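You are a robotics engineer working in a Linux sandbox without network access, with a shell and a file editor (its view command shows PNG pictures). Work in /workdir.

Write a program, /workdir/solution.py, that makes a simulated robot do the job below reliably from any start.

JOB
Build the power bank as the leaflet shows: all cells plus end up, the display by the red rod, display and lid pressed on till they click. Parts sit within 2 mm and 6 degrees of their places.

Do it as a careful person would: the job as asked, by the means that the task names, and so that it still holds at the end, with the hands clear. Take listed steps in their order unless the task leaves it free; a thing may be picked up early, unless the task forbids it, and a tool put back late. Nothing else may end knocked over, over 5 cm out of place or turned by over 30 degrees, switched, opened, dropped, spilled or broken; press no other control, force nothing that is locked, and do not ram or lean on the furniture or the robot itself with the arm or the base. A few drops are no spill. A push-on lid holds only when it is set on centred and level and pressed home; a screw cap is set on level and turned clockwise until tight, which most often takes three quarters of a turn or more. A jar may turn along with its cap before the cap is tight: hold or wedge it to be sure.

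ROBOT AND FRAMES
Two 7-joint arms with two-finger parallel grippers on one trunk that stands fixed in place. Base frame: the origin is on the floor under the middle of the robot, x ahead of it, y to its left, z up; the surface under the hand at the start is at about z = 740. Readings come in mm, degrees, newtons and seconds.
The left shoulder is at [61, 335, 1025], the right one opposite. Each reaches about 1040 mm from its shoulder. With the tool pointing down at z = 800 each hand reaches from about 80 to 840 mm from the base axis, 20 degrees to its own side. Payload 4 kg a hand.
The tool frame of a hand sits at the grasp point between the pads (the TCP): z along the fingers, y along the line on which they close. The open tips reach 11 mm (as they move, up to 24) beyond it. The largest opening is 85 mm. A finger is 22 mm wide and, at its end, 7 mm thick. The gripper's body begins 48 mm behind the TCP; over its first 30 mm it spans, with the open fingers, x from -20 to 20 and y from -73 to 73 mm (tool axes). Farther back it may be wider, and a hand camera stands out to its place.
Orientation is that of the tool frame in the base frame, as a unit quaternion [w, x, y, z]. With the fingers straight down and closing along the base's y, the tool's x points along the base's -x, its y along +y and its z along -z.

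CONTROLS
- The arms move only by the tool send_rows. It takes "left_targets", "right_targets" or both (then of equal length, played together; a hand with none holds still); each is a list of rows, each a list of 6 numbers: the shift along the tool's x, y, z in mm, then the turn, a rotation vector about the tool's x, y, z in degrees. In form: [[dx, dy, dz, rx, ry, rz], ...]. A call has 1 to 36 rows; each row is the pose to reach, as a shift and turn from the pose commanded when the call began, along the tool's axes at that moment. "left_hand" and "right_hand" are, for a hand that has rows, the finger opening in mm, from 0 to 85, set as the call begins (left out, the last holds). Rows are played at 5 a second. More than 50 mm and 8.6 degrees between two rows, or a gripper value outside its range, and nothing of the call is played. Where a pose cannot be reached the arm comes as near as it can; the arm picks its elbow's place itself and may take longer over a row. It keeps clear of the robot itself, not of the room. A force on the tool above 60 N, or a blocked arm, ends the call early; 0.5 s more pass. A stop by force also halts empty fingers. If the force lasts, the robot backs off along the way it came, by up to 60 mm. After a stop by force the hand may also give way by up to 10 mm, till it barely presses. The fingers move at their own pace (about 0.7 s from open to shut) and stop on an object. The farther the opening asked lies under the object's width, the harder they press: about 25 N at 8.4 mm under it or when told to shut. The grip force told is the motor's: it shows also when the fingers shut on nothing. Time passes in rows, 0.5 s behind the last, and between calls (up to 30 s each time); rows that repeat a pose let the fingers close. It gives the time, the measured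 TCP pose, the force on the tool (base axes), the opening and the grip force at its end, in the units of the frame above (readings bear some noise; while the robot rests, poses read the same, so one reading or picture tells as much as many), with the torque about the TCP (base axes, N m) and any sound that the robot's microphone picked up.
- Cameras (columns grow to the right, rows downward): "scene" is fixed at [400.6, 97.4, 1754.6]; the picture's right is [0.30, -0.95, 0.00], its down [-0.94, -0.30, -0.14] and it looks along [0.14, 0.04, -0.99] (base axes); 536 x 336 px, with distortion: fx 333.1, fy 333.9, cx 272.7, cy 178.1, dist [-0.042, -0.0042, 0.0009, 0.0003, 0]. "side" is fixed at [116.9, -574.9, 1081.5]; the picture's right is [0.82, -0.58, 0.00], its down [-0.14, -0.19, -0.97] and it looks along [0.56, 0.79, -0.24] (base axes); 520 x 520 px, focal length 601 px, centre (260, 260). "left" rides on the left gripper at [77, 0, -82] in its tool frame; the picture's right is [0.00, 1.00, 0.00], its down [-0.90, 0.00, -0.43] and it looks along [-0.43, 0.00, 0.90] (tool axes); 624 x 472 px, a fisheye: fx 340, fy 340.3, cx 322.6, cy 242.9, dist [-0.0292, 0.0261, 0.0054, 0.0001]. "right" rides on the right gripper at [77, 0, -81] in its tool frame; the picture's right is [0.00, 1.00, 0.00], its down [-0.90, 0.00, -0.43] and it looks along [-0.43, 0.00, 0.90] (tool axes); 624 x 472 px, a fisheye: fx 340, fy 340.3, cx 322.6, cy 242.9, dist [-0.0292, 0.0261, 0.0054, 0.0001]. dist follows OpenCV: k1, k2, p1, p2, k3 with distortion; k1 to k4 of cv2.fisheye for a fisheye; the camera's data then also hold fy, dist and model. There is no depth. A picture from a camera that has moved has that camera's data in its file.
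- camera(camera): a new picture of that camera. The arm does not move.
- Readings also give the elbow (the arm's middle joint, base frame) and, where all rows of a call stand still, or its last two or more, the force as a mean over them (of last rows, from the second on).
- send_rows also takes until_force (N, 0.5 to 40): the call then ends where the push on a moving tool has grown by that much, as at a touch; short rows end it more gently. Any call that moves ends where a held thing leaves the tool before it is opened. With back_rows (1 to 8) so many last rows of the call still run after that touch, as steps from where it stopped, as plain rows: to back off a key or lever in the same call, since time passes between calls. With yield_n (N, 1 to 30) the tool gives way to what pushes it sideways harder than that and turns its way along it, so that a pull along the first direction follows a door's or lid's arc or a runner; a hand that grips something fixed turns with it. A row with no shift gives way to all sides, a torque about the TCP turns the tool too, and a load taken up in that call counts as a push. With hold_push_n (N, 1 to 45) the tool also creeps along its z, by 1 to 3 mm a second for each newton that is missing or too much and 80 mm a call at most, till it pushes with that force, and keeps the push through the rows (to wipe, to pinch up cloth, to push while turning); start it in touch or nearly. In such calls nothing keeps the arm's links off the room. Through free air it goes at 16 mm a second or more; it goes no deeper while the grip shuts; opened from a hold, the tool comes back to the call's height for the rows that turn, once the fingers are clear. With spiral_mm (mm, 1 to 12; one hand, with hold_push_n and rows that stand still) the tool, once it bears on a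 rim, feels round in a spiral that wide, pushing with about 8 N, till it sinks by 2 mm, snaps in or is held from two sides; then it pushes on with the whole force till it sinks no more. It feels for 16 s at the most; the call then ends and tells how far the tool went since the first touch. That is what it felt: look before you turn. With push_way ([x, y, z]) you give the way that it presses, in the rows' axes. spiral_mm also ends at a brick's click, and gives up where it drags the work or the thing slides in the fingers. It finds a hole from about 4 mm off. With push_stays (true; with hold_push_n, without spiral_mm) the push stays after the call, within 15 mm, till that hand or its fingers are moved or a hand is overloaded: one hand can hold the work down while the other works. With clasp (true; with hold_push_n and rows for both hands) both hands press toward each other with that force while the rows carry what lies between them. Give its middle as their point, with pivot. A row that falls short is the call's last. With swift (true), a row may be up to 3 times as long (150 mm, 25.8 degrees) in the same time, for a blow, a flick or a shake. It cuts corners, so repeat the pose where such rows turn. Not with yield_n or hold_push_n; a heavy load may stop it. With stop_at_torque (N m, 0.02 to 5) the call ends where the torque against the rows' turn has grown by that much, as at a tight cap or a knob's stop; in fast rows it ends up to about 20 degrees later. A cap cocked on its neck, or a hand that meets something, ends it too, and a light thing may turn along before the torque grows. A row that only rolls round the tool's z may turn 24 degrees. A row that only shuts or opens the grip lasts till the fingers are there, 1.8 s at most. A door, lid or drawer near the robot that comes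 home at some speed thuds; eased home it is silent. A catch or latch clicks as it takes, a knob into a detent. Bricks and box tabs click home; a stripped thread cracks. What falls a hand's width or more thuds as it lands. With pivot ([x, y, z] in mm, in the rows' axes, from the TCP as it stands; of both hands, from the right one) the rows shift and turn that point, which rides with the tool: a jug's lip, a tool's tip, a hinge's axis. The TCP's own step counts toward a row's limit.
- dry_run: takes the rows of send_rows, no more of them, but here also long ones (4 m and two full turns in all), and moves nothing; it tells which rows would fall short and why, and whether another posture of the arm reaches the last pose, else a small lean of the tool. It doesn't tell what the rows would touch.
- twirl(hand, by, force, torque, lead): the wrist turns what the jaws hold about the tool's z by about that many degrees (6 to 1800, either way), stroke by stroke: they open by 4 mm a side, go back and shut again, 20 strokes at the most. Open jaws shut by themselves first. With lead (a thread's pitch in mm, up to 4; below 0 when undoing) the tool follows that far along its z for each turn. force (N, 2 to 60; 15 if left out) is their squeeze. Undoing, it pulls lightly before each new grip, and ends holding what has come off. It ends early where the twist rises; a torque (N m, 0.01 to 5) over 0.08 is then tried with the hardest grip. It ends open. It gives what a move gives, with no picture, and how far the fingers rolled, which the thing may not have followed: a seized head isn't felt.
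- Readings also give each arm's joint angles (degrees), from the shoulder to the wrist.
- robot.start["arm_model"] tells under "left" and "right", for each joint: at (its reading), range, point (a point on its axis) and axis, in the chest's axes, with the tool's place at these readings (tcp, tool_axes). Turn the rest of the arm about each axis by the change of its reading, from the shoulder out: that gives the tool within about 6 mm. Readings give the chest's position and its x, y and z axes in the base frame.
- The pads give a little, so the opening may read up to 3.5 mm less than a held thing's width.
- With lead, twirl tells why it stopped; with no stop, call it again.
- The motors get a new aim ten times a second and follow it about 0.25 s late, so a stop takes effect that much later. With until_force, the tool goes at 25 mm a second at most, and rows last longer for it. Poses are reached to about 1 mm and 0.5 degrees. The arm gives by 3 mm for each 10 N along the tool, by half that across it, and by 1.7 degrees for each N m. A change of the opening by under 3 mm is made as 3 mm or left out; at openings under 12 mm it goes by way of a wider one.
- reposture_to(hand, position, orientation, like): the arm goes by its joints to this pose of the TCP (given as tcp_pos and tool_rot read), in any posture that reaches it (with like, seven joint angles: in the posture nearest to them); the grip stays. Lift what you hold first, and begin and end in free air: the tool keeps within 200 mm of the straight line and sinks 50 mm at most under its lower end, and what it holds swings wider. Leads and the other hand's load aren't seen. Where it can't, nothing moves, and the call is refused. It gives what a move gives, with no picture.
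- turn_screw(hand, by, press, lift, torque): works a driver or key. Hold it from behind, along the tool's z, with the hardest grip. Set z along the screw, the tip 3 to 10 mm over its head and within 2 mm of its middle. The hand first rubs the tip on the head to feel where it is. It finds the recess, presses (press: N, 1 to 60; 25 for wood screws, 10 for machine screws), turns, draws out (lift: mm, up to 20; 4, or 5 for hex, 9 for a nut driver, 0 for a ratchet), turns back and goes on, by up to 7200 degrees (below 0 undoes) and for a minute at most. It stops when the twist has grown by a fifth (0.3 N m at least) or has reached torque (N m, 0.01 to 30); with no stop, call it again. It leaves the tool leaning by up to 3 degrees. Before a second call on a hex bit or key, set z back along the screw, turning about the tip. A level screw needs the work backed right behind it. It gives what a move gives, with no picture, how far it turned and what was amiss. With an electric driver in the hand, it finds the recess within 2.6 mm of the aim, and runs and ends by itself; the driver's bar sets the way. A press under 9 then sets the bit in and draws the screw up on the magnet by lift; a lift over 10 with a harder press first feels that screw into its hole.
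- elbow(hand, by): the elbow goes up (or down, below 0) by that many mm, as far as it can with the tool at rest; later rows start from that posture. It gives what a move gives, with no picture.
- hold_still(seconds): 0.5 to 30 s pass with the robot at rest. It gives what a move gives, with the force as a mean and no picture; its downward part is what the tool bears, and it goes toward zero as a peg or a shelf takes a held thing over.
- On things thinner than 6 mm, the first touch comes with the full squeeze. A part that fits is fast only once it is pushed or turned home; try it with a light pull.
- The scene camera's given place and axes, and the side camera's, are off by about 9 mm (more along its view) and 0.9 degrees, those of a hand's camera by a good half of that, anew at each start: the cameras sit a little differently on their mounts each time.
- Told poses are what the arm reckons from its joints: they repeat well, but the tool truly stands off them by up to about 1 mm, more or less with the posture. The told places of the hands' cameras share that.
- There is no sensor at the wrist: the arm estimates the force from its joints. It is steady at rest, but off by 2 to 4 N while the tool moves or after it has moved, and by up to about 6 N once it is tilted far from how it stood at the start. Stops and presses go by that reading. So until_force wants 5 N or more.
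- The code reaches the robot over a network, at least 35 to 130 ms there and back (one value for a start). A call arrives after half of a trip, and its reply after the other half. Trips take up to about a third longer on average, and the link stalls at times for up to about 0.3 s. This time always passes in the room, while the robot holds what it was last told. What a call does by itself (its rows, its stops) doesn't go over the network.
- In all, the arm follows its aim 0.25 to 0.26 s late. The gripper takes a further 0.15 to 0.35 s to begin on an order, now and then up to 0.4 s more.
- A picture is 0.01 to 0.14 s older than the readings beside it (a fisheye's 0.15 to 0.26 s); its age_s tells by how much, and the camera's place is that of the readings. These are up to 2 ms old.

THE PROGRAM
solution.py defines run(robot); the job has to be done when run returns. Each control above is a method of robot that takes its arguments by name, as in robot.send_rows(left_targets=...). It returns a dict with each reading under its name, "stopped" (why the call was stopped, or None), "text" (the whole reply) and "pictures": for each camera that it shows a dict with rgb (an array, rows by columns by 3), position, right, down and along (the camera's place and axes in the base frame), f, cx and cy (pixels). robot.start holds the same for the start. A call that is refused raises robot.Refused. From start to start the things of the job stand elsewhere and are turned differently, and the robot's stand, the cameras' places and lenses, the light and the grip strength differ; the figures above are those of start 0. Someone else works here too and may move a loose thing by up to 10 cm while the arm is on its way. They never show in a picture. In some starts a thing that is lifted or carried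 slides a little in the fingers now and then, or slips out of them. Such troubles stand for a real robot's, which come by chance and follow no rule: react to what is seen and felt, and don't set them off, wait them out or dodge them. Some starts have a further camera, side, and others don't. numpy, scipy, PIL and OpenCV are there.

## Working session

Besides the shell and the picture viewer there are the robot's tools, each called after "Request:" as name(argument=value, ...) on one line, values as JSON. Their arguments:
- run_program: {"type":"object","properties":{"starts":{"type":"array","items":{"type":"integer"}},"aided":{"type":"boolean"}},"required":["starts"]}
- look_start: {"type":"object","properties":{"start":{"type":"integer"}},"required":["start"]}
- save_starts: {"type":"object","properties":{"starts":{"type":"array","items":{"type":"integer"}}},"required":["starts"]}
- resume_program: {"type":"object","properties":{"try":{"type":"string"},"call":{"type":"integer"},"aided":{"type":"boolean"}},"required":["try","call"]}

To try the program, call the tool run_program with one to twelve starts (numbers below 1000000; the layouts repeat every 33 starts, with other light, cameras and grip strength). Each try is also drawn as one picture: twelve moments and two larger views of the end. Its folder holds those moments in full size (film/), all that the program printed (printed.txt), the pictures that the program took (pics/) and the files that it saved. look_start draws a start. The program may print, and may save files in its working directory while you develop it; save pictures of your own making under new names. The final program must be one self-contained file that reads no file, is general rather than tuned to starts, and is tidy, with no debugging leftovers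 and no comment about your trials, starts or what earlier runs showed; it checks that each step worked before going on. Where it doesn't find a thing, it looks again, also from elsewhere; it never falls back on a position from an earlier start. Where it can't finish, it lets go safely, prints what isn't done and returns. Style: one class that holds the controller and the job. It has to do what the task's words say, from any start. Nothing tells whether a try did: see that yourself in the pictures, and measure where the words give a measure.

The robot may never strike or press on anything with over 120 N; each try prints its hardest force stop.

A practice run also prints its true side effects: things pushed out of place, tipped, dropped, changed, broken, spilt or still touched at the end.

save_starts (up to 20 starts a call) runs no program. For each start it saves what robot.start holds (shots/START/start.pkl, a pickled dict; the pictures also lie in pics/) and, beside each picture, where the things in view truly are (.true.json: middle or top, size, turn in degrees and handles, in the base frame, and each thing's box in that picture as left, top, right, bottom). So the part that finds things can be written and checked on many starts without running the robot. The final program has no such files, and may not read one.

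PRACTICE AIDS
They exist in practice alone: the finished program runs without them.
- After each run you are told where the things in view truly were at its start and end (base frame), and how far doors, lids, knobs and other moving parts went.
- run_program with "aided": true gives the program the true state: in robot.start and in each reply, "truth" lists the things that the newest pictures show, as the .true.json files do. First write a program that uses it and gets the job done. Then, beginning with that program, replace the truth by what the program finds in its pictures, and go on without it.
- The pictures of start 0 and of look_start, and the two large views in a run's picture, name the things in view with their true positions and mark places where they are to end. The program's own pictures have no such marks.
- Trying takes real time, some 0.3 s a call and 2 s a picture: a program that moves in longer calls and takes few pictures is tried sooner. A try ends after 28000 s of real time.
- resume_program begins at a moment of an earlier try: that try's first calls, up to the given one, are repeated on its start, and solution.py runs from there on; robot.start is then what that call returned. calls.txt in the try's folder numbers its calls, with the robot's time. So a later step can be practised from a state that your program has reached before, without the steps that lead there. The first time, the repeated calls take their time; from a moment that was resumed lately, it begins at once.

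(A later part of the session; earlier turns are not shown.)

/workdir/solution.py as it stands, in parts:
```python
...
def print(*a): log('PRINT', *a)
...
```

```bash
cd /workdir; cp src_066/p2_parts.py src/p2_parts.py; cp src_066/p2c_hold.py src/p2c_hold.py; diff -r src_058 src | grep -v "^Only" | grep "^[<>]" | grep -v "^<" | cut -c1-140 | head -70; cd src; cat p1_base.py p1b_search.py p2_parts.py p2b_find.py p2c_hold.py p3_ctl.py p4_job.py p5_exec.py > ../solution.py; cp ../solution.py /tmp/final.py; python3 /tmp/unused.py; awk 'length>120' ../solution.py; cd ..; python3 -c "import solution"; rm -rf __pycache__
```

```text
>         log('    fit', name, 'sc %.2f' % f.score, 'pose', show(f.pose), 'd', to_row(inv(guess) @ f.pose))
>         v = super().look(); d = {k: x for k, x in vars(v).items() if k not in ('image', 'glare')}
> MOUNTS = {'left': [-4.24, 0.62, 11.02, 0.19, 0.25, 0.29], 'right': [-2.63, -4.95, -7.0, 0.13, 0.28, 0.32]}
>     s = Res(Tap(robot)); s.setup({'left': [569.82, 229.71, 756.35, -89.91], 'right': [569.49, 230.31, 756.54, -90.03]}, 'left')
>     s.built = STEPS[:11]
>     for _ in range(14):
>         if not s.attempt(s.advance, STEPS[11]) or len(s.built) == 12: break
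>     """Points and tangents of the edges that an eye in the part's frame sees."""
>     return points[seen], tangents[seen]
> def glare_in(image):
>     """For each pixel, by what factor overexposure may have flattened the edges round it."""
>     return np.clip(80 / (256 - cv2.erode(image.min(2), np.ones((7, 7)))), 1, 5)
> 
> 
>     """For each visible edge point of a model: how far off the picture's edge is, how clear it is, the glare
>     there and how the point moves with the pose. None if too little is in sight."""
>     points, tangents = visible_edges(model, inv(to_camera)[:3, 3])
>     glare = view.glare[tuple(np.rint(pixels).astype(int).T[::-1])]
>     return offsets, contrast * glare, glare, np.c_[pull, np.radians(np.cross(points, pull))]
>         matches = list(filter(None, (match(view, model, pose, reach, blockers) for view in views)))
>             return SimpleNamespace(pose=guess, score=0.0, guess=guess, spread=spread)
>         offsets, contrast, glare, jacobian = map(np.concatenate, zip(*matches))
>             trust = np.clip(contrast / 25, 0, 1) ** 2 / (1 + ((offsets - jacobian @ step) / scale) ** 2) ** 2
>     return SimpleNamespace(pose=pose, score=np.average(on_edge, weights=1 / glare), guess=guess, spread=spread)
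>         glare = cv2.remap(view.glare, pixels, None, cv2.INTER_LINEAR, borderValue=1)[..., None]
>         dx, dy = (glare * cv2.Sobel(np.log(colours + 25), cv2.CV_32F, k, 1 - k) / 8 for k in (1, 0))
>         weight /= glare
> # ---------------------------------------------------------------- recognising things
> 
> def jig_in(view, near, half):
>     """The jig's pose as one view shows it, or None."""
>     plan = overhead([view], near, half, 2)
>     top = shape(*JIG_FRAME)
>     for _, pose in peaks(plan, *scan(plan, top.points[:, :2], top.normals, range(0, 180, 3)), 3, 30):
>         found = fit([view], top, pose, (8, 8, 15, 1.5, 1.5, 3), (6, 4, 3, 2, 2))
>         found = fit([view], JIG, found.pose, (3, 3, 5, 1.5, 1.5, 1), (4, 3, 2, 2))
>         reds = [tint_at([view], apply(found.pose, [(x, 0, z) for z in range(10, 70, 3)]))[0] for x in (ROD, -ROD)]
>         if found.score > 0.6 and abs(reds[0] - reds[1]) > 0.06:
>             return found.pose @ frame(yaw=0 if reds[0] > reds[1] else 180)
>     return None
> 
>     points, tangents = visible_edges(kind.model, apply(inv(rest.pose), (0, 0, 1e4)))
>     stances = [(yaw, tilt, 0) for yaw in range(0, 360, 90) for tilt in (0, -20, 20, -40, 40)]
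>     stances += [(yaw, 0, aside) for yaw in (90, 270) for aside in (-4, 4, -8, 8)]
>     for prism, (yaw, tilt, aside) in itertools.product(part.kind.solids, stances):
>             tips = corners[:, 0].min() - 17, corners[:, 1].mean() + aside, np.clip(top - 13, 2.5, 5) + abs(tilt) / 5
>             yield SimpleNamespace(cost=20 + abs(tilt) / 10 + abs(aside) / 4 + 3 * (yaw % 180 == 0), width=0, opening=0,
>         image = cv2.GaussianBlur(picture["rgb"].astype(np.float32), (0, 0), 0.6)
>             image=image, glare=glare_in(image))
>             jig = jig_in(self.view_from((x, y, 0), distance=220), (x, y, 0), (200, 280))
>         sightings = [(view, jig_in(view, (0, 0, 0), (115, 55))) for view in views]
>         """The best plan to push a part with the shut fingers to where it can be taken, or None.
> 
>         The push is square to the part if it can be, else square or diagonal to the jig.
>         """
>         for skew, length in itertools.product((0, -heading(part.spot), 45 - heading(part.spot)), range(30, 181, 30)):
>             for turn in np.arange(0, 360, 90) + skew:
>         The arm gives away from its shoulder, so the push slants as far as keeps the tool over the nudged spot.
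>         spot, outward = self.tool[:2, 3] + nudge, frame(yaw=self.bearing(self.hand, self.tool[:3, 3]))[:2, 0]
>         for _ in range(14):
>             clicked, slant = self.clicked, 0.5 * (spot - self.tool[:2, 3]) - 0.25 * outward
>         """Feels with the shut finger tips whether the step's part is home; one yet to click is pressed on."""
>         if step.clicks and not self.clicked:
>         else:
>             self.feel(shift(z=-15) @ tool, 8, 1)
>         for _ in range(20):
func run
func __init__
```

Request:
run_program(starts=[544,545])

```text
start 544: the program ran to its end; ended at 1325 s after 738 calls; force stops 0; side effects: none; picture: runs/068_start544/film.png
truly, at the start (base frame, mm): green spring board middle [680.0, -85.0, 755.0], turned -90.0 degrees; tall grey cell holder middle [634.0, 242.0, 755.0], turned -83.0 degrees; purple cell middle [471.0, -18.0, 778.0], turned 42.0 degrees; purple cell middle [510.0, -85.0, 778.0], turned -90.0 degrees; purple cell middle [522.0, -234.0, 772.0], turned -68.0 degrees; purple cell middle [565.0, -30.0, 778.0], turned -90.0 degrees; purple cell middle [565.0, -85.0, 778.0], turned -90.0 degrees; purple cell middle [565.0, -140.0, 778.0], turned -90.0 degrees; white cell holder middle [580.0, 345.0, 752.0], turned -90.0 degrees; blue control board middle [626.0, -13.0, 758.0], turned 79.0 degrees; orange button middle [657.0, -189.0, 751.0], turned -130.0 degrees; aluminium sleeve middle [707.0, 385.0, 790.0], turned -91.0 degrees; charge display middle [733.0, -115.0, 750.0], turned -90.0 degrees; black port lid middle [471.0, 352.0, 750.0], turned -124.0 degrees; black end cap middle [570.0, 130.0, 795.0], turned -90.0 degrees; green job board middle [625.0, 130.0, 759.0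], turned -90.0 degrees
truly, at the end (base frame, mm): green spring board middle [570.0, 130.0, 763.0], turned -90.0 degrees; tall grey cell holder middle [571.0, 130.0, 771.0], turned -90.0 degrees; purple cell middle [571.0, 182.0, 798.0], turned -168.0 degrees; purple cell middle [571.0, 99.0, 798.0], turned 176.0 degrees; purple cell middle [571.0, 120.0, 798.0], turned 82.0 degrees; purple cell middle [571.0, 161.0, 798.0], turned 60.0 degrees; purple cell middle [571.0, 78.0, 798.0], turned 53.0 degrees; purple cell middle [571.0, 140.0, 798.0], turned 60.0 degrees; white cell holder middle [571.0, 130.0, 827.0], turned -90.0 degrees; blue control board middle [571.0, 130.0, 839.0], turned -90.0 degrees; orange button middle [571.0, 118.0, 844.0], turned 20.0 degrees; aluminium sleeve middle [571.0, 130.0, 801.0], turned -90.0 degrees; charge display middle [571.0, 88.0, 842.0], turned -90.0 degrees; black port lid middle [570.0, 130.0, 843.0], turned -90.0 degrees; white usb lead middle [487.0, 603.0, 742.0]; white wide usb plug middle [466.0, 698.0, 744.0], turned 0.0 degrees
Setback: the cell slipped out of the fingers
Setback: the cell slipped out of the fingers
Setback: the cell does not go into its seat
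Setback: the control board slipped out of the fingers
Setback: the control board slipped out of the fingers

start 545: the program ran to its end; ended at 879 s after 469 calls; force stops 0; side effects: none; picture: runs/068_start545/film.png
truly, at the start (base frame, mm): green spring board middle [680.0, -85.0, 755.0], turned -90.0 degrees; tall grey cell holder middle [640.0, 345.0, 755.0], turned -90.0 degrees; purple cell middle [523.0, 12.0, 778.0], turned -153.0 degrees; purple cell middle [510.0, -85.0, 778.0], turned -90.0 degrees; purple cell middle [510.0, -140.0, 778.0], turned -90.0 degrees; purple cell middle [565.0, -30.0, 778.0], turned -90.0 degrees; purple cell middle [565.0, -85.0, 778.0], turned -90.0 degrees; purple cell middle [560.0, -177.0, 778.0], turned 151.0 degrees; white cell holder middle [580.0, 345.0, 752.0], turned -90.0 degrees; blue control board middle [680.0, 187.0, 753.0], turned -44.0 degrees; orange button middle [714.0, -85.0, 751.0], turned 42.0 degrees; aluminium sleeve middle [745.0, 403.0, 790.0], turned -150.0 degrees; charge display middle [767.0, -141.0, 750.0], turned -34.0 degrees; black port lid middle [473.0, 403.0, 750.0], turned -69.0 degrees; black end cap middle [570.0, 130.0, 795.0], turned -90.0 degrees; green job board middle [625.0, 130.0, 759.0], turned -90.0 degrees
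truly, at the end (base frame, mm): green spring board middle [570.0, 130.0, 763.0], turned -90.0 degrees; tall grey cell holder middle [570.0, 130.0, 771.0], turned -90.0 degrees; purple cell middle [571.0, 161.0, 798.0], turned -153.0 degrees; purple cell middle [570.0, 141.0, 798.0], turned 60.0 degrees; purple cell middle [571.0, 182.0, 798.0], turned 59.0 degrees; purple cell middle [570.0, 99.0, 798.0], turned 60.0 degrees; purple cell middle [570.0, 119.0, 798.0], turned 60.0 degrees; purple cell middle [571.0, 78.0, 798.0], turned -59.0 degrees; white cell holder middle [570.0, 130.0, 827.0], turned -90.0 degrees; blue control board middle [570.0, 130.0, 839.0], turned -90.0 degrees; orange button middle [570.0, 118.0, 844.0], turned -168.0 degrees; aluminium sleeve middle [570.0, 130.0, 801.0], turned -90.0 degrees; charge display middle [570.0, 88.0, 842.0], turned -90.0 degrees; black port lid middle [570.0, 130.0, 843.0], turned -90.0 degrees; white usb lead middle [487.0, 603.0, 742.0]; white wide usb plug middle [466.0, 697.0, 744.0], turned 0.0 degrees
```

Request:
run_program(starts=[546,547,548,549,550,551,552,553])

```text
start 546: the program ran to its end; ended at 1216 s after 655 calls; force stops 0; side effects: none; picture: runs/069_start546/film.png
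truly, at the start (base frame, mm): green spring board middle [680.0, 15.0, 755.0], turned -90.0 degrees; tall grey cell holder middle [640.0, 445.0, 755.0], turned -90.0 degrees; purple cell middle [455.0, 85.0, 772.0], turned 159.0 degrees; purple cell middle [510.0, 15.0, 778.0], turned -90.0 degrees; purple cell middle [509.0, -103.0, 778.0], turned 148.0 degrees; purple cell middle [565.0, 70.0, 778.0], turned -90.0 degrees; purple cell middle [565.0, 15.0, 778.0], turned -90.0 degrees; purple cell middle [565.0, -40.0, 778.0], turned -90.0 degrees; white cell holder middle [700.0, 313.0, 752.0], turned -168.0 degrees; blue control board middle [790.0, -68.0, 752.0], turned -147.0 degrees; orange button middle [617.0, 189.0, 751.0], turned 71.0 degrees; aluminium sleeve middle [762.0, 517.0, 790.0], turned -150.0 degrees; charge display middle [736.0, -47.0, 750.0], turned 92.0 degrees; black port lid middle [536.0, 476.0, 750.0], turned -116.0 degrees; black end cap middle [570.0, 230.0, 795.0], turned -90.0 degrees; green job board middle [625.0, 230.0, 759.0], turned -90.0 degrees
truly, at the end (base frame, mm): green spring board middle [571.0, 229.0, 763.0], turned -90.0 degrees; tall grey cell holder middle [571.0, 230.0, 771.0], turned 90.0 degrees; purple cell middle [570.0, 200.0, 798.0], turned 117.0 degrees; purple cell middle [571.0, 220.0, 798.0], turned -15.0 degrees; purple cell middle [571.0, 283.0, 798.0], turned -62.0 degrees; purple cell middle [570.0, 241.0, 798.0], turned 60.0 degrees; purple cell middle [571.0, 179.0, 798.0], turned -176.0 degrees; purple cell middle [570.0, 262.0, 798.0], turned 58.0 degrees; white cell holder middle [571.0, 230.0, 827.0], turned -90.0 degrees; blue control board middle [571.0, 230.0, 839.0], turned -90.0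 degrees; orange button middle [570.0, 218.0, 844.0], turned 161.0 degrees; aluminium sleeve middle [570.0, 230.0, 801.0], turned -90.0 degrees; charge display middle [571.0, 188.0, 842.0], turned -90.0 degrees; black port lid middle [570.0, 230.0, 843.0], turned -90.0 degrees; black end cap middle [570.0, 230.0, 795.0], turned -90.0 degrees; white usb lead middle [487.0, 703.0, 742.0]
Setback: the cell slipped out of the fingers
Setback: the cell slipped out of the fingers

start 547: the program ran to its end; ended at 869 s after 478 calls; force stops 0; side effects: none; picture: runs/069_start547/film.png
truly, at the start (base frame, mm): green spring board middle [680.0, -85.0, 755.0], turned -90.0 degrees; tall grey cell holder middle [711.0, 434.0, 755.0], turned 128.0 degrees; purple cell middle [507.0, 34.0, 778.0], turned 60.0 degrees; purple cell middle [494.0, -52.0, 778.0], turned 174.0 degrees; purple cell middle [510.0, -140.0, 778.0], turned -90.0 degrees; purple cell middle [565.0, -30.0, 778.0], turned -90.0 degrees; purple cell middle [565.0, -85.0, 778.0], turned -90.0 degrees; purple cell middle [565.0, -140.0, 778.0], turned -90.0 degrees; white cell holder middle [580.0, 345.0, 752.0], turned -90.0 degrees; blue control board middle [623.0, -85.0, 760.0], turned -90.0 degrees; orange button middle [678.0, 77.0, 751.0], turned 180.0 degrees; aluminium sleeve middle [726.0, 284.0, 790.0], turned 104.0 degrees; charge display middle [768.0, -120.0, 750.0], turned 42.0 degrees; black port lid middle [517.0, 345.0, 750.0], turned -90.0 degrees; black end cap middle [570.0, 130.0, 795.0], turned -90.0 degrees; green job board middle [625.0, 130.0, 759.0], turned -90.0 degrees
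truly, at the end (base frame, mm): green spring board middle [570.0, 130.0, 763.0], turned -90.0 degrees; tall grey cell holder middle [570.0, 130.0, 771.0], turned 90.0 degrees; purple cell middle [570.0, 161.0, 798.0], turned 135.0 degrees; purple cell middle [570.0, 100.0, 798.0], turned -35.0 degrees; purple cell middle [570.0, 120.0, 798.0], turned 60.0 degrees; purple cell middle [571.0, 141.0, 798.0], turned 60.0 degrees; purple cell middle [571.0, 182.0, 798.0], turned 60.0 degrees; purple cell middle [570.0, 79.0, 798.0], turned 60.0 degrees; white cell holder middle [570.0, 130.0, 827.0], turned -90.0 degrees; blue control board middle [571.0, 130.0, 839.0], turned -90.0 degrees; orange button middle [570.0, 118.0, 844.0], turned -30.0 degrees; aluminium sleeve middle [571.0, 130.0, 801.0], turned -90.0 degrees; charge display middle [571.0, 88.0, 842.0], turned -90.0 degrees; black port lid middle [570.0, 130.0, 843.0], turned -90.0 degrees; white usb lead middle [487.0, 603.0, 742.0]; white wide usb plug middle [466.0, 698.0, 744.0], turned 0.0 degrees

start 548: the program ran to its end; ended at 858 s after 477 calls; force stops 0; side effects: none; picture: runs/069_start548/film.png
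truly, at the start (base frame, mm): green spring board middle [680.0, -85.0, 755.0], turned -90.0 degrees; tall grey cell holder middle [647.0, 272.0, 755.0], turned 77.0 degrees; purple cell middle [468.0, 12.0, 778.0], turned -163.0 degrees; purple cell middle [510.0, -85.0, 778.0], turned -90.0 degrees; purple cell middle [476.0, -143.0, 778.0], turned 98.0 degrees; purple cell middle [565.0, -30.0, 778.0], turned -90.0 degrees; purple cell middle [565.0, -85.0, 778.0], turned -90.0 degrees; purple cell middle [565.0, -140.0, 778.0], turned -90.0 degrees; white cell holder middle [573.0, 392.0, 752.0], turned 98.0 degrees; blue control board middle [722.0, 93.0, 753.0], turned -109.0 degrees; orange button middle [732.0, -192.0, 751.0], turned -164.0 degrees; aluminium sleeve middle [748.0, 409.0, 790.0], turned 166.0 degrees; charge display middle [745.0, -145.0, 750.0], turned 35.0 degrees; black port lid middle [496.0, 423.0, 750.0], turned 113.0 degrees; black end cap middle [570.0, 130.0, 795.0], turned -90.0 degrees; green job board middle [625.0, 130.0, 759.0], turned -90.0 degrees
truly, at the end (base frame, mm): green spring board middle [570.0, 130.0, 763.0], turned -90.0 degrees; tall grey cell holder middle [570.0, 130.0, 771.0], turned -90.0 degrees; purple cell middle [570.0, 182.0, 798.0], turned -13.0 degrees; purple cell middle [570.0, 120.0, 798.0], turned 60.0 degrees; purple cell middle [570.0, 161.0, 798.0], turned -112.0 degrees; purple cell middle [570.0, 99.0, 798.0], turned 56.0 degrees; purple cell middle [570.0, 141.0, 798.0], turned 135.0 degrees; purple cell middle [570.0, 79.0, 798.0], turned 60.0 degrees; white cell holder middle [570.0, 130.0, 827.0], turned 90.0 degrees; blue control board middle [570.0, 130.0, 839.0], turned -90.0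 degrees; orange button middle [571.0, 118.0, 844.0], turned -24.0 degrees; aluminium sleeve middle [570.0, 130.0, 801.0], turned -90.0 degrees; charge display middle [570.0, 88.0, 842.0], turned -90.0 degrees; black port lid middle [570.0, 130.0, 843.0], turned -90.0 degrees; white usb lead middle [487.0, 603.0, 742.0]; white wide usb plug middle [466.0, 698.0, 744.0], turned 0.0 degrees

start 549: the program ran to its end; ended at 798 s after 450 calls; force stops 0; side effects: none; picture: runs/069_start549/film.png
truly, at the start (base frame, mm): green spring board middle [680.0, -85.0, 755.0], turned -90.0 degrees; tall grey cell holder middle [640.0, 345.0, 755.0], turned -90.0 degrees; purple cell middle [413.0, 121.0, 772.0], turned -101.0 degrees; purple cell middle [510.0, -85.0, 778.0], turned -90.0 degrees; purple cell middle [479.0, -175.0, 778.0], turned 66.0 degrees; purple cell middle [565.0, -30.0, 778.0], turned -90.0 degrees; purple cell middle [565.0, -85.0, 778.0], turned -90.0 degrees; purple cell middle [565.0, -140.0, 778.0], turned -90.0 degrees; white cell holder middle [758.0, 258.0, 752.0], turned 87.0 degrees; blue control board middle [670.0, 76.0, 753.0], turned 114.0 degrees; orange button middle [680.0, 165.0, 751.0], turned 69.0 degrees; aluminium sleeve middle [733.0, 432.0, 790.0], turned 144.0 degrees; charge display middle [720.0, -142.0, 750.0], turned 15.0 degrees; black port lid middle [514.0, 386.0, 750.0], turned -43.0 degrees; black end cap middle [570.0, 130.0, 795.0], turned -90.0 degrees; green job board middle [625.0, 130.0, 759.0], turned -90.0 degrees
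truly, at the end (base frame, mm): green spring board middle [571.0, 130.0, 763.0], turned -90.0 degrees; tall grey cell holder middle [570.0, 131.0, 771.0], turned -90.0 degrees; purple cell middle [570.0, 120.0, 798.0], turned 50.0 degrees; purple cell middle [570.0, 182.0, 798.0], turned -14.0 degrees; purple cell middle [571.0, 79.0, 798.0], turned -143.0 degrees; purple cell middle [570.0, 141.0, 798.0], turned 61.0 degrees; purple cell middle [571.0, 99.0, 798.0], turned 60.0 degrees; purple cell middle [570.0, 162.0, 798.0], turned 60.0 degrees; white cell holder middle [570.0, 131.0, 827.0], turned -90.0 degrees; blue control board middle [570.0, 131.0, 839.0], turned -90.0 degrees; orange button middle [570.0, 119.0, 844.0], turned -142.0 degrees; aluminium sleeve middle [571.0, 131.0, 801.0], turned 90.0 degrees; charge display middle [570.0, 89.0, 842.0], turned -90.0 degrees; black port lid middle [570.0, 130.0, 843.0], turned -90.0 degrees; white usb lead middle [487.0, 603.0, 742.0]; white wide usb plug middle [466.0, 698.0, 744.0], turned 0.0 degrees

start 550: the program ran to its end; ended at 980 s after 559 calls; force stops 0; side effects: none; picture: runs/069_start550/film.png
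truly, at the start (base frame, mm): green spring board middle [730.0, -135.0, 755.0], turned -90.0 degrees; tall grey cell holder middle [690.0, 295.0, 755.0], turned -90.0 degrees; purple cell middle [497.0, -38.0, 772.0], turned -2.0 degrees; purple cell middle [519.0, -158.0, 778.0], turned 48.0 degrees; purple cell middle [533.0, -211.0, 778.0], turned -126.0 degrees; purple cell middle [563.0, -101.0, 778.0], turned -80.0 degrees; purple cell middle [615.0, -135.0, 778.0], turned -90.0 degrees; purple cell middle [615.0, -190.0, 778.0], turned -90.0 degrees; white cell holder middle [630.0, 295.0, 752.0], turned -90.0 degrees; blue control board middle [695.0, 131.0, 753.0], turned 57.0 degrees; orange button middle [657.0, -111.0, 751.0], turned 86.0 degrees; aluminium sleeve middle [811.0, 355.0, 790.0], turned 19.0 degrees; charge display middle [783.0, -165.0, 750.0], turned -90.0 degrees; black port lid middle [516.0, 314.0, 751.0], turned -44.0 degrees; black end cap middle [620.0, 80.0, 795.0], turned -90.0 degrees; green job board middle [675.0, 80.0, 759.0], turned -90.0 degrees
truly, at the end (base frame, mm): green spring board middle [620.0, 80.0, 763.0], turned -90.0 degrees; tall grey cell holder middle [621.0, 81.0, 771.0], turned -90.0 degrees; purple cell middle [620.0, 133.0, 798.0], turned 147.0 degrees; purple cell middle [621.0, 112.0, 798.0], turned -162.0 degrees; purple cell middle [621.0, 71.0, 798.0], turned 42.0 degrees; purple cell middle [621.0, 91.0, 798.0], turned 70.0 degrees; purple cell middle [621.0, 29.0, 798.0], turned 60.0 degrees; purple cell middle [621.0, 50.0, 798.0], turned 57.0 degrees; white cell holder middle [621.0, 81.0, 827.0], turned -90.0 degrees; blue control board middle [621.0, 81.0, 839.0], turned -90.0 degrees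; orange button middle [621.0, 69.0, 844.0], turned 170.0 degrees; aluminium sleeve middle [621.0, 81.0, 801.0], turned 90.0 degrees; charge display middle [621.0, 39.0, 842.0], turned -90.0 degrees; black port lid middle [620.0, 80.0, 843.0], turned -90.0 degrees; white usb lead middle [537.0, 553.0, 742.0]; white wide usb plug middle [516.0, 648.0, 744.0], turned 0.0 degrees
Setback: the cell slipped out of the fingers
Setback: the lid slipped out of the fingers

start 551: the program ran to its end; ended at 814 s after 448 calls; force stops 0; side effects: none; picture: runs/069_start551/film.png
truly, at the start (base frame, mm): green spring board middle [680.0, -85.0, 755.0], turned -90.0 degrees; tall grey cell holder middle [640.0, 345.0, 755.0], turned -90.0 degrees; purple cell middle [486.0, -4.0, 778.0], turned -108.0 degrees; purple cell middle [523.0, -66.0, 778.0], turned -18.0 degrees; purple cell middle [526.0, -220.0, 772.0], turned 174.0 degrees; purple cell middle [565.0, -30.0, 778.0], turned -90.0 degrees; purple cell middle [565.0, -85.0, 778.0], turned -90.0 degrees; purple cell middle [556.0, -183.0, 778.0], turned -52.0 degrees; white cell holder middle [597.0, 354.0, 752.0], turned 94.0 degrees; blue control board middle [670.0, 134.0, 753.0], turned 2.0 degrees; orange button middle [763.0, 186.0, 751.0], turned 156.0 degrees; aluminium sleeve middle [755.0, 393.0, 790.0], turned -12.0 degrees; charge display middle [752.0, -149.0, 750.0], turned -7.0 degrees; black port lid middle [464.0, 359.0, 750.0], turned -159.0 degrees; black end cap middle [570.0, 130.0, 795.0], turned -90.0 degrees; green job board middle [625.0, 130.0, 759.0], turned -90.0 degrees
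truly, at the end (base frame, mm): green spring board middle [570.0, 131.0, 763.0], turned -90.0 degrees; tall grey cell holder middle [571.0, 131.0, 771.0], turned -90.0 degrees; purple cell middle [571.0, 120.0, 798.0], turned 41.0 degrees; purple cell middle [571.0, 141.0, 798.0], turned 131.0 degrees; purple cell middle [571.0, 99.0, 798.0], turned -111.0 degrees; purple cell middle [571.0, 161.0, 798.0], turned 60.0 degrees; purple cell middle [570.0, 182.0, 798.0], turned 60.0 degrees; purple cell middle [571.0, 79.0, 798.0], turned 98.0 degrees; white cell holder middle [571.0, 130.0, 827.0], turned 90.0 degrees; blue control board middle [571.0, 130.0, 839.0], turned -90.0 degrees; orange button middle [571.0, 118.0, 844.0], turned 111.0 degrees; aluminium sleeve middle [571.0, 130.0, 801.0], turned 90.0 degrees; charge display middle [571.0, 88.0, 842.0], turned -90.0 degrees; black port lid middle [570.0, 130.0, 843.0], turned -90.0 degrees; white usb lead middle [487.0, 603.0, 742.0]; blue usb lead middle [563.0, 628.0, 742.0]

start 552: the program ran to its end; ended at 1705 s after 902 calls; force stops 0; side effects: none; picture: runs/069_start552/film.png
truly, at the start (base frame, mm): green spring board middle [730.0, -85.0, 755.0], turned -90.0 degrees; tall grey cell holder middle [703.0, 301.0, 755.0], turned 81.0 degrees; purple cell middle [521.0, -9.0, 778.0], turned 113.0 degrees; purple cell middle [536.0, -59.0, 778.0], turned 136.0 degrees; purple cell middle [572.0, -163.0, 778.0], turned -33.0 degrees; purple cell middle [615.0, -30.0, 778.0], turned -90.0 degrees; purple cell middle [615.0, -85.0, 778.0], turned -90.0 degrees; purple cell middle [615.0, -140.0, 778.0], turned -90.0 degrees; white cell holder middle [630.0, 345.0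, 752.0], turned -90.0 degrees; blue control board middle [670.0, -53.0, 760.0], turned 95.0 degrees; orange button middle [793.0, 11.0, 751.0], turned -98.0 degrees; aluminium sleeve middle [760.0, 345.0, 790.0], turned -90.0 degrees; charge display middle [817.0, -119.0, 750.0], turned -10.0 degrees; black port lid middle [561.0, 339.0, 750.0], turned -102.0 degrees; black end cap middle [620.0, 130.0, 795.0], turned -90.0 degrees; green job board middle [675.0, 130.0, 759.0], turned -90.0 degrees
truly, at the end (base frame, mm): green spring board middle [620.0, 130.0, 763.0], turned -90.0 degrees; tall grey cell holder middle [621.0, 130.0, 771.0], turned 90.0 degrees; purple cell middle [621.0, 182.0, 798.0], turned -97.0 degrees; purple cell middle [621.0, 161.0, 798.0], turned -74.0 degrees; purple cell middle [621.0, 98.0, 798.0], turned 169.0 degrees; purple cell middle [620.0, 140.0, 798.0], turned 60.0 degrees; purple cell middle [621.0, 119.0, 798.0], turned 60.0 degrees; purple cell middle [621.0, 78.0, 798.0], turned -147.0 degrees; white cell holder middle [621.0, 130.0, 827.0], turned -90.0 degrees; blue control board middle [621.0, 130.0, 839.0], turned -90.0 degrees; orange button middle [621.0, 118.0, 844.0], turned 150.0 degrees; aluminium sleeve middle [620.0, 130.0, 801.0], turned -90.0 degrees; charge display middle [621.0, 88.0, 842.0], turned -90.0 degrees; black port lid middle [620.0, 130.0, 843.0], turned -90.0 degrees; white usb lead middle [537.0, 603.0, 742.0]; white wide usb plug middle [516.0, 698.0, 744.0], turned 0.0 degrees
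Setback: the grey holder slipped out of the fingers
Setback: the cell slipped out of the fingers
Setback: the cell slipped out of the fingers
Setback: the white holder slipped out of the fingers
Setback: the display slipped out of the fingers
Setback: the sleeve slipped out of the fingers
Setback: the lid slipped out of the fingers

start 553: the program ran to its end; ended at 901 s after 508 calls; force stops 0; side effects: none; picture: runs/069_start553/film.png
truly, at the start (base frame, mm): green spring board middle [680.0, -85.0, 755.0], turned -90.0 degrees; tall grey cell holder middle [753.0, 267.0, 755.0], turned -83.0 degrees; purple cell middle [500.0, 30.0, 778.0], turned 95.0 degrees; purple cell middle [510.0, -85.0, 778.0], turned -90.0 degrees; purple cell middle [510.0, -140.0, 778.0], turned -90.0 degrees; purple cell middle [565.0, -30.0, 778.0], turned -90.0 degrees; purple cell middle [565.0, -85.0, 778.0], turned -90.0 degrees; purple cell middle [565.0, -140.0, 778.0], turned -90.0 degrees; white cell holder middle [580.0, 345.0, 752.0], turned -90.0 degrees; blue control board middle [660.0, 84.0, 753.0], turned -82.0 degrees; orange button middle [701.0, -192.0, 751.0], turned -141.0 degrees; aluminium sleeve middle [728.0, 429.0, 790.0], turned 137.0 degrees; charge display middle [771.0, -145.0, 750.0], turned -55.0 degrees; black port lid middle [488.0, 388.0, 750.0], turned -68.0 degrees; black end cap middle [570.0, 130.0, 795.0], turned -90.0 degrees; green job board middle [625.0, 130.0, 759.0], turned -90.0 degrees
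truly, at the end (base frame, mm): green spring board middle [570.0, 130.0, 763.0], turned -90.0 degrees; tall grey cell holder middle [571.0, 131.0, 771.0], turned 90.0 degrees; purple cell middle [571.0, 120.0, 798.0], turned -116.0 degrees; purple cell middle [571.0, 140.0, 798.0], turned 60.0 degrees; purple cell middle [570.0, 162.0, 798.0], turned 60.0 degrees; purple cell middle [571.0, 99.0, 798.0], turned 60.0 degrees; purple cell middle [571.0, 79.0, 798.0], turned 60.0 degrees; purple cell middle [571.0, 182.0, 798.0], turned 60.0 degrees; white cell holder middle [571.0, 130.0, 827.0], turned -90.0 degrees; blue control board middle [571.0, 130.0, 839.0], turned -90.0 degrees; orange button middle [571.0, 118.0, 844.0], turned 9.0 degrees; aluminium sleeve middle [571.0, 130.0, 801.0], turned 90.0 degrees; charge display middle [571.0, 88.0, 842.0], turned -90.0 degrees; black port lid middle [570.0, 130.0, 843.0], turned -90.0 degrees; white usb lead middle [487.0, 603.0, 742.0]; white wide usb plug middle [466.0, 698.0, 744.0], turned 0.0 degrees
```

```bash
cd /workdir; cmp solution.py /tmp/final.py && echo same; python3 -c "import ast;ast.parse(open('solution.py').read());print('parses')"; wc -l solution.py; grep -n "truth\|open(\|np.load\|pickle\|imread\|imwrite" solution.py | head; grep -n "^class \|^def " solution.py | head -80; ls runs | tail -14; ls runs/069_start552 runs/069_start552/film; ls runs/069_start552/pics | wc -l; cat runs/069_start552/printed.txt | head -60
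```

```text
same
parses
1619 solution.py
20:def frame(xyz=(0, 0, 0), yaw=0.0, pitch=0.0, roll=0.0):
27:def shift(x=0.0, y=0.0, z=0.0):
33:def from_row(row):
40:def to_row(pose):
44:def apply(pose, points):
48:def heading(pose):
53:def lean(pose):
57:def wrap(angle):
61:def pointing(xyz, yaw, tilt=0.0, roll=0.0):
74:def tip_length(opening):
79:def hand_boxes(opening):
94:def slab(x, half_x, half_y, radius, low, high, edges=""):
101:def disc(x, radius, low, high, edges=""):
105:def outline(prism, spacing=1.5):
123:def shape(*prisms):
137:def box_of(prism):
142:def free_share(starts, ends, boxes):
151:def visible_edges(model, eye):
181:def project(view, points):
191:def glare_in(image):
196:def in_sight(view, points, blockers=()):
207:def nearest_edge(image, pixels, normals, reach):
224:def match(view, model, pose, reach, blockers):
243:def fit(views, model, guess, spread, reaches=(4, 3, 3, 2, 2), blockers=(), pivot=(0, 0, 0), start=None):
268:def improved(found, views, model, hops, blockers=()):
282:def tint(colours):
287:def overhead(views, centre, half, step):
312:def scan(plan, points, normals, yaws):
329:def peaks(plan, score, yaws, count, apart):
339:def colours_at(views, points):
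349:def tint_at(views, points):
387:def ground_under(spot, half, things=()):
398:def settled(spot, half, things):
411:def solids(obstacles):
420:def clearance(pose, boxes, packed):
437:def rod_holes(z):
441:def resting(body, pitch=0, roll=0):
449:def grip_of(width, tip, span, length, offsets=(0,), pose=shift(), tilts=(0, 15, 30, 45, 60), max_tilt=30, cost=0):
461:def kind_of(name, prisms, colour, grips, lying=(), directed=False, mottle=0.11):
472:def end_grip(width, tip, span):
524:def step_of(kind, x, z, entry, touch, on=None, aside=55, drop=0, clicks=False):
548:def jig_in(view, near, half):
561:def nearest_views(views, point, count=3):
566:def off_tint(tints, colour):
572:def off_colour(views, kind, pose):
578:def shades(view, points):
584:def cell_reversed(views, pose, blockers):
604:def display_reversed(views, pose):
615:def looks_reversed(views, kind, pose, blockers):
623:def examine(views, kind, rest, spot, things, blockers=SCREENS, earlier=()):
649:def placed(kind, rest, spot):
653:def on_look_alike(spot):
659:def search(views, kind, rest, centre, half, things, raised):
683:def purple_share(views, grid):
699:def search_slanted(views, centre, half, things, cells):
727:def bodies(part):
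731:def corners_of(pose, box):
735:def top_of(part):
739:def overlap(part, things):
751:def holds(name, final):
782:def wall_holds():
798:def shoves(part, turn):
813:def release_pose(part, hold):
818:def without(parts, part):
822:def cheapest(plans):
826:class PowerBankBuilder:
1618:def run(robot):
067_start540
067_start541
067_start542
067_start543
068_start544
068_start545
069_start546
069_start547
069_start548
069_start549
069_start550
069_start551
069_start552
069_start553
runs/069_start552:
calls.txt
film
film.png
pics
printed.txt
solution.py

runs/069_start552/film:
00_0s.png
01_38s.png
02_86s.png
03_188s.png
04_286s.png
05_402s.png
06_557s.png
07_793s.png
08_1033s.png
09_1296s.png
10_1513s.png
11_1705s.png
392
Setback: the grey holder slipped out of the fingers
Setback: the cell slipped out of the fingers
Setback: the cell slipped out of the fingers
Setback: the white holder slipped out of the fingers
Setback: the display slipped out of the fingers
Setback: the sleeve slipped out of the fingers
Setback: the lid slipped out of the fingers
```

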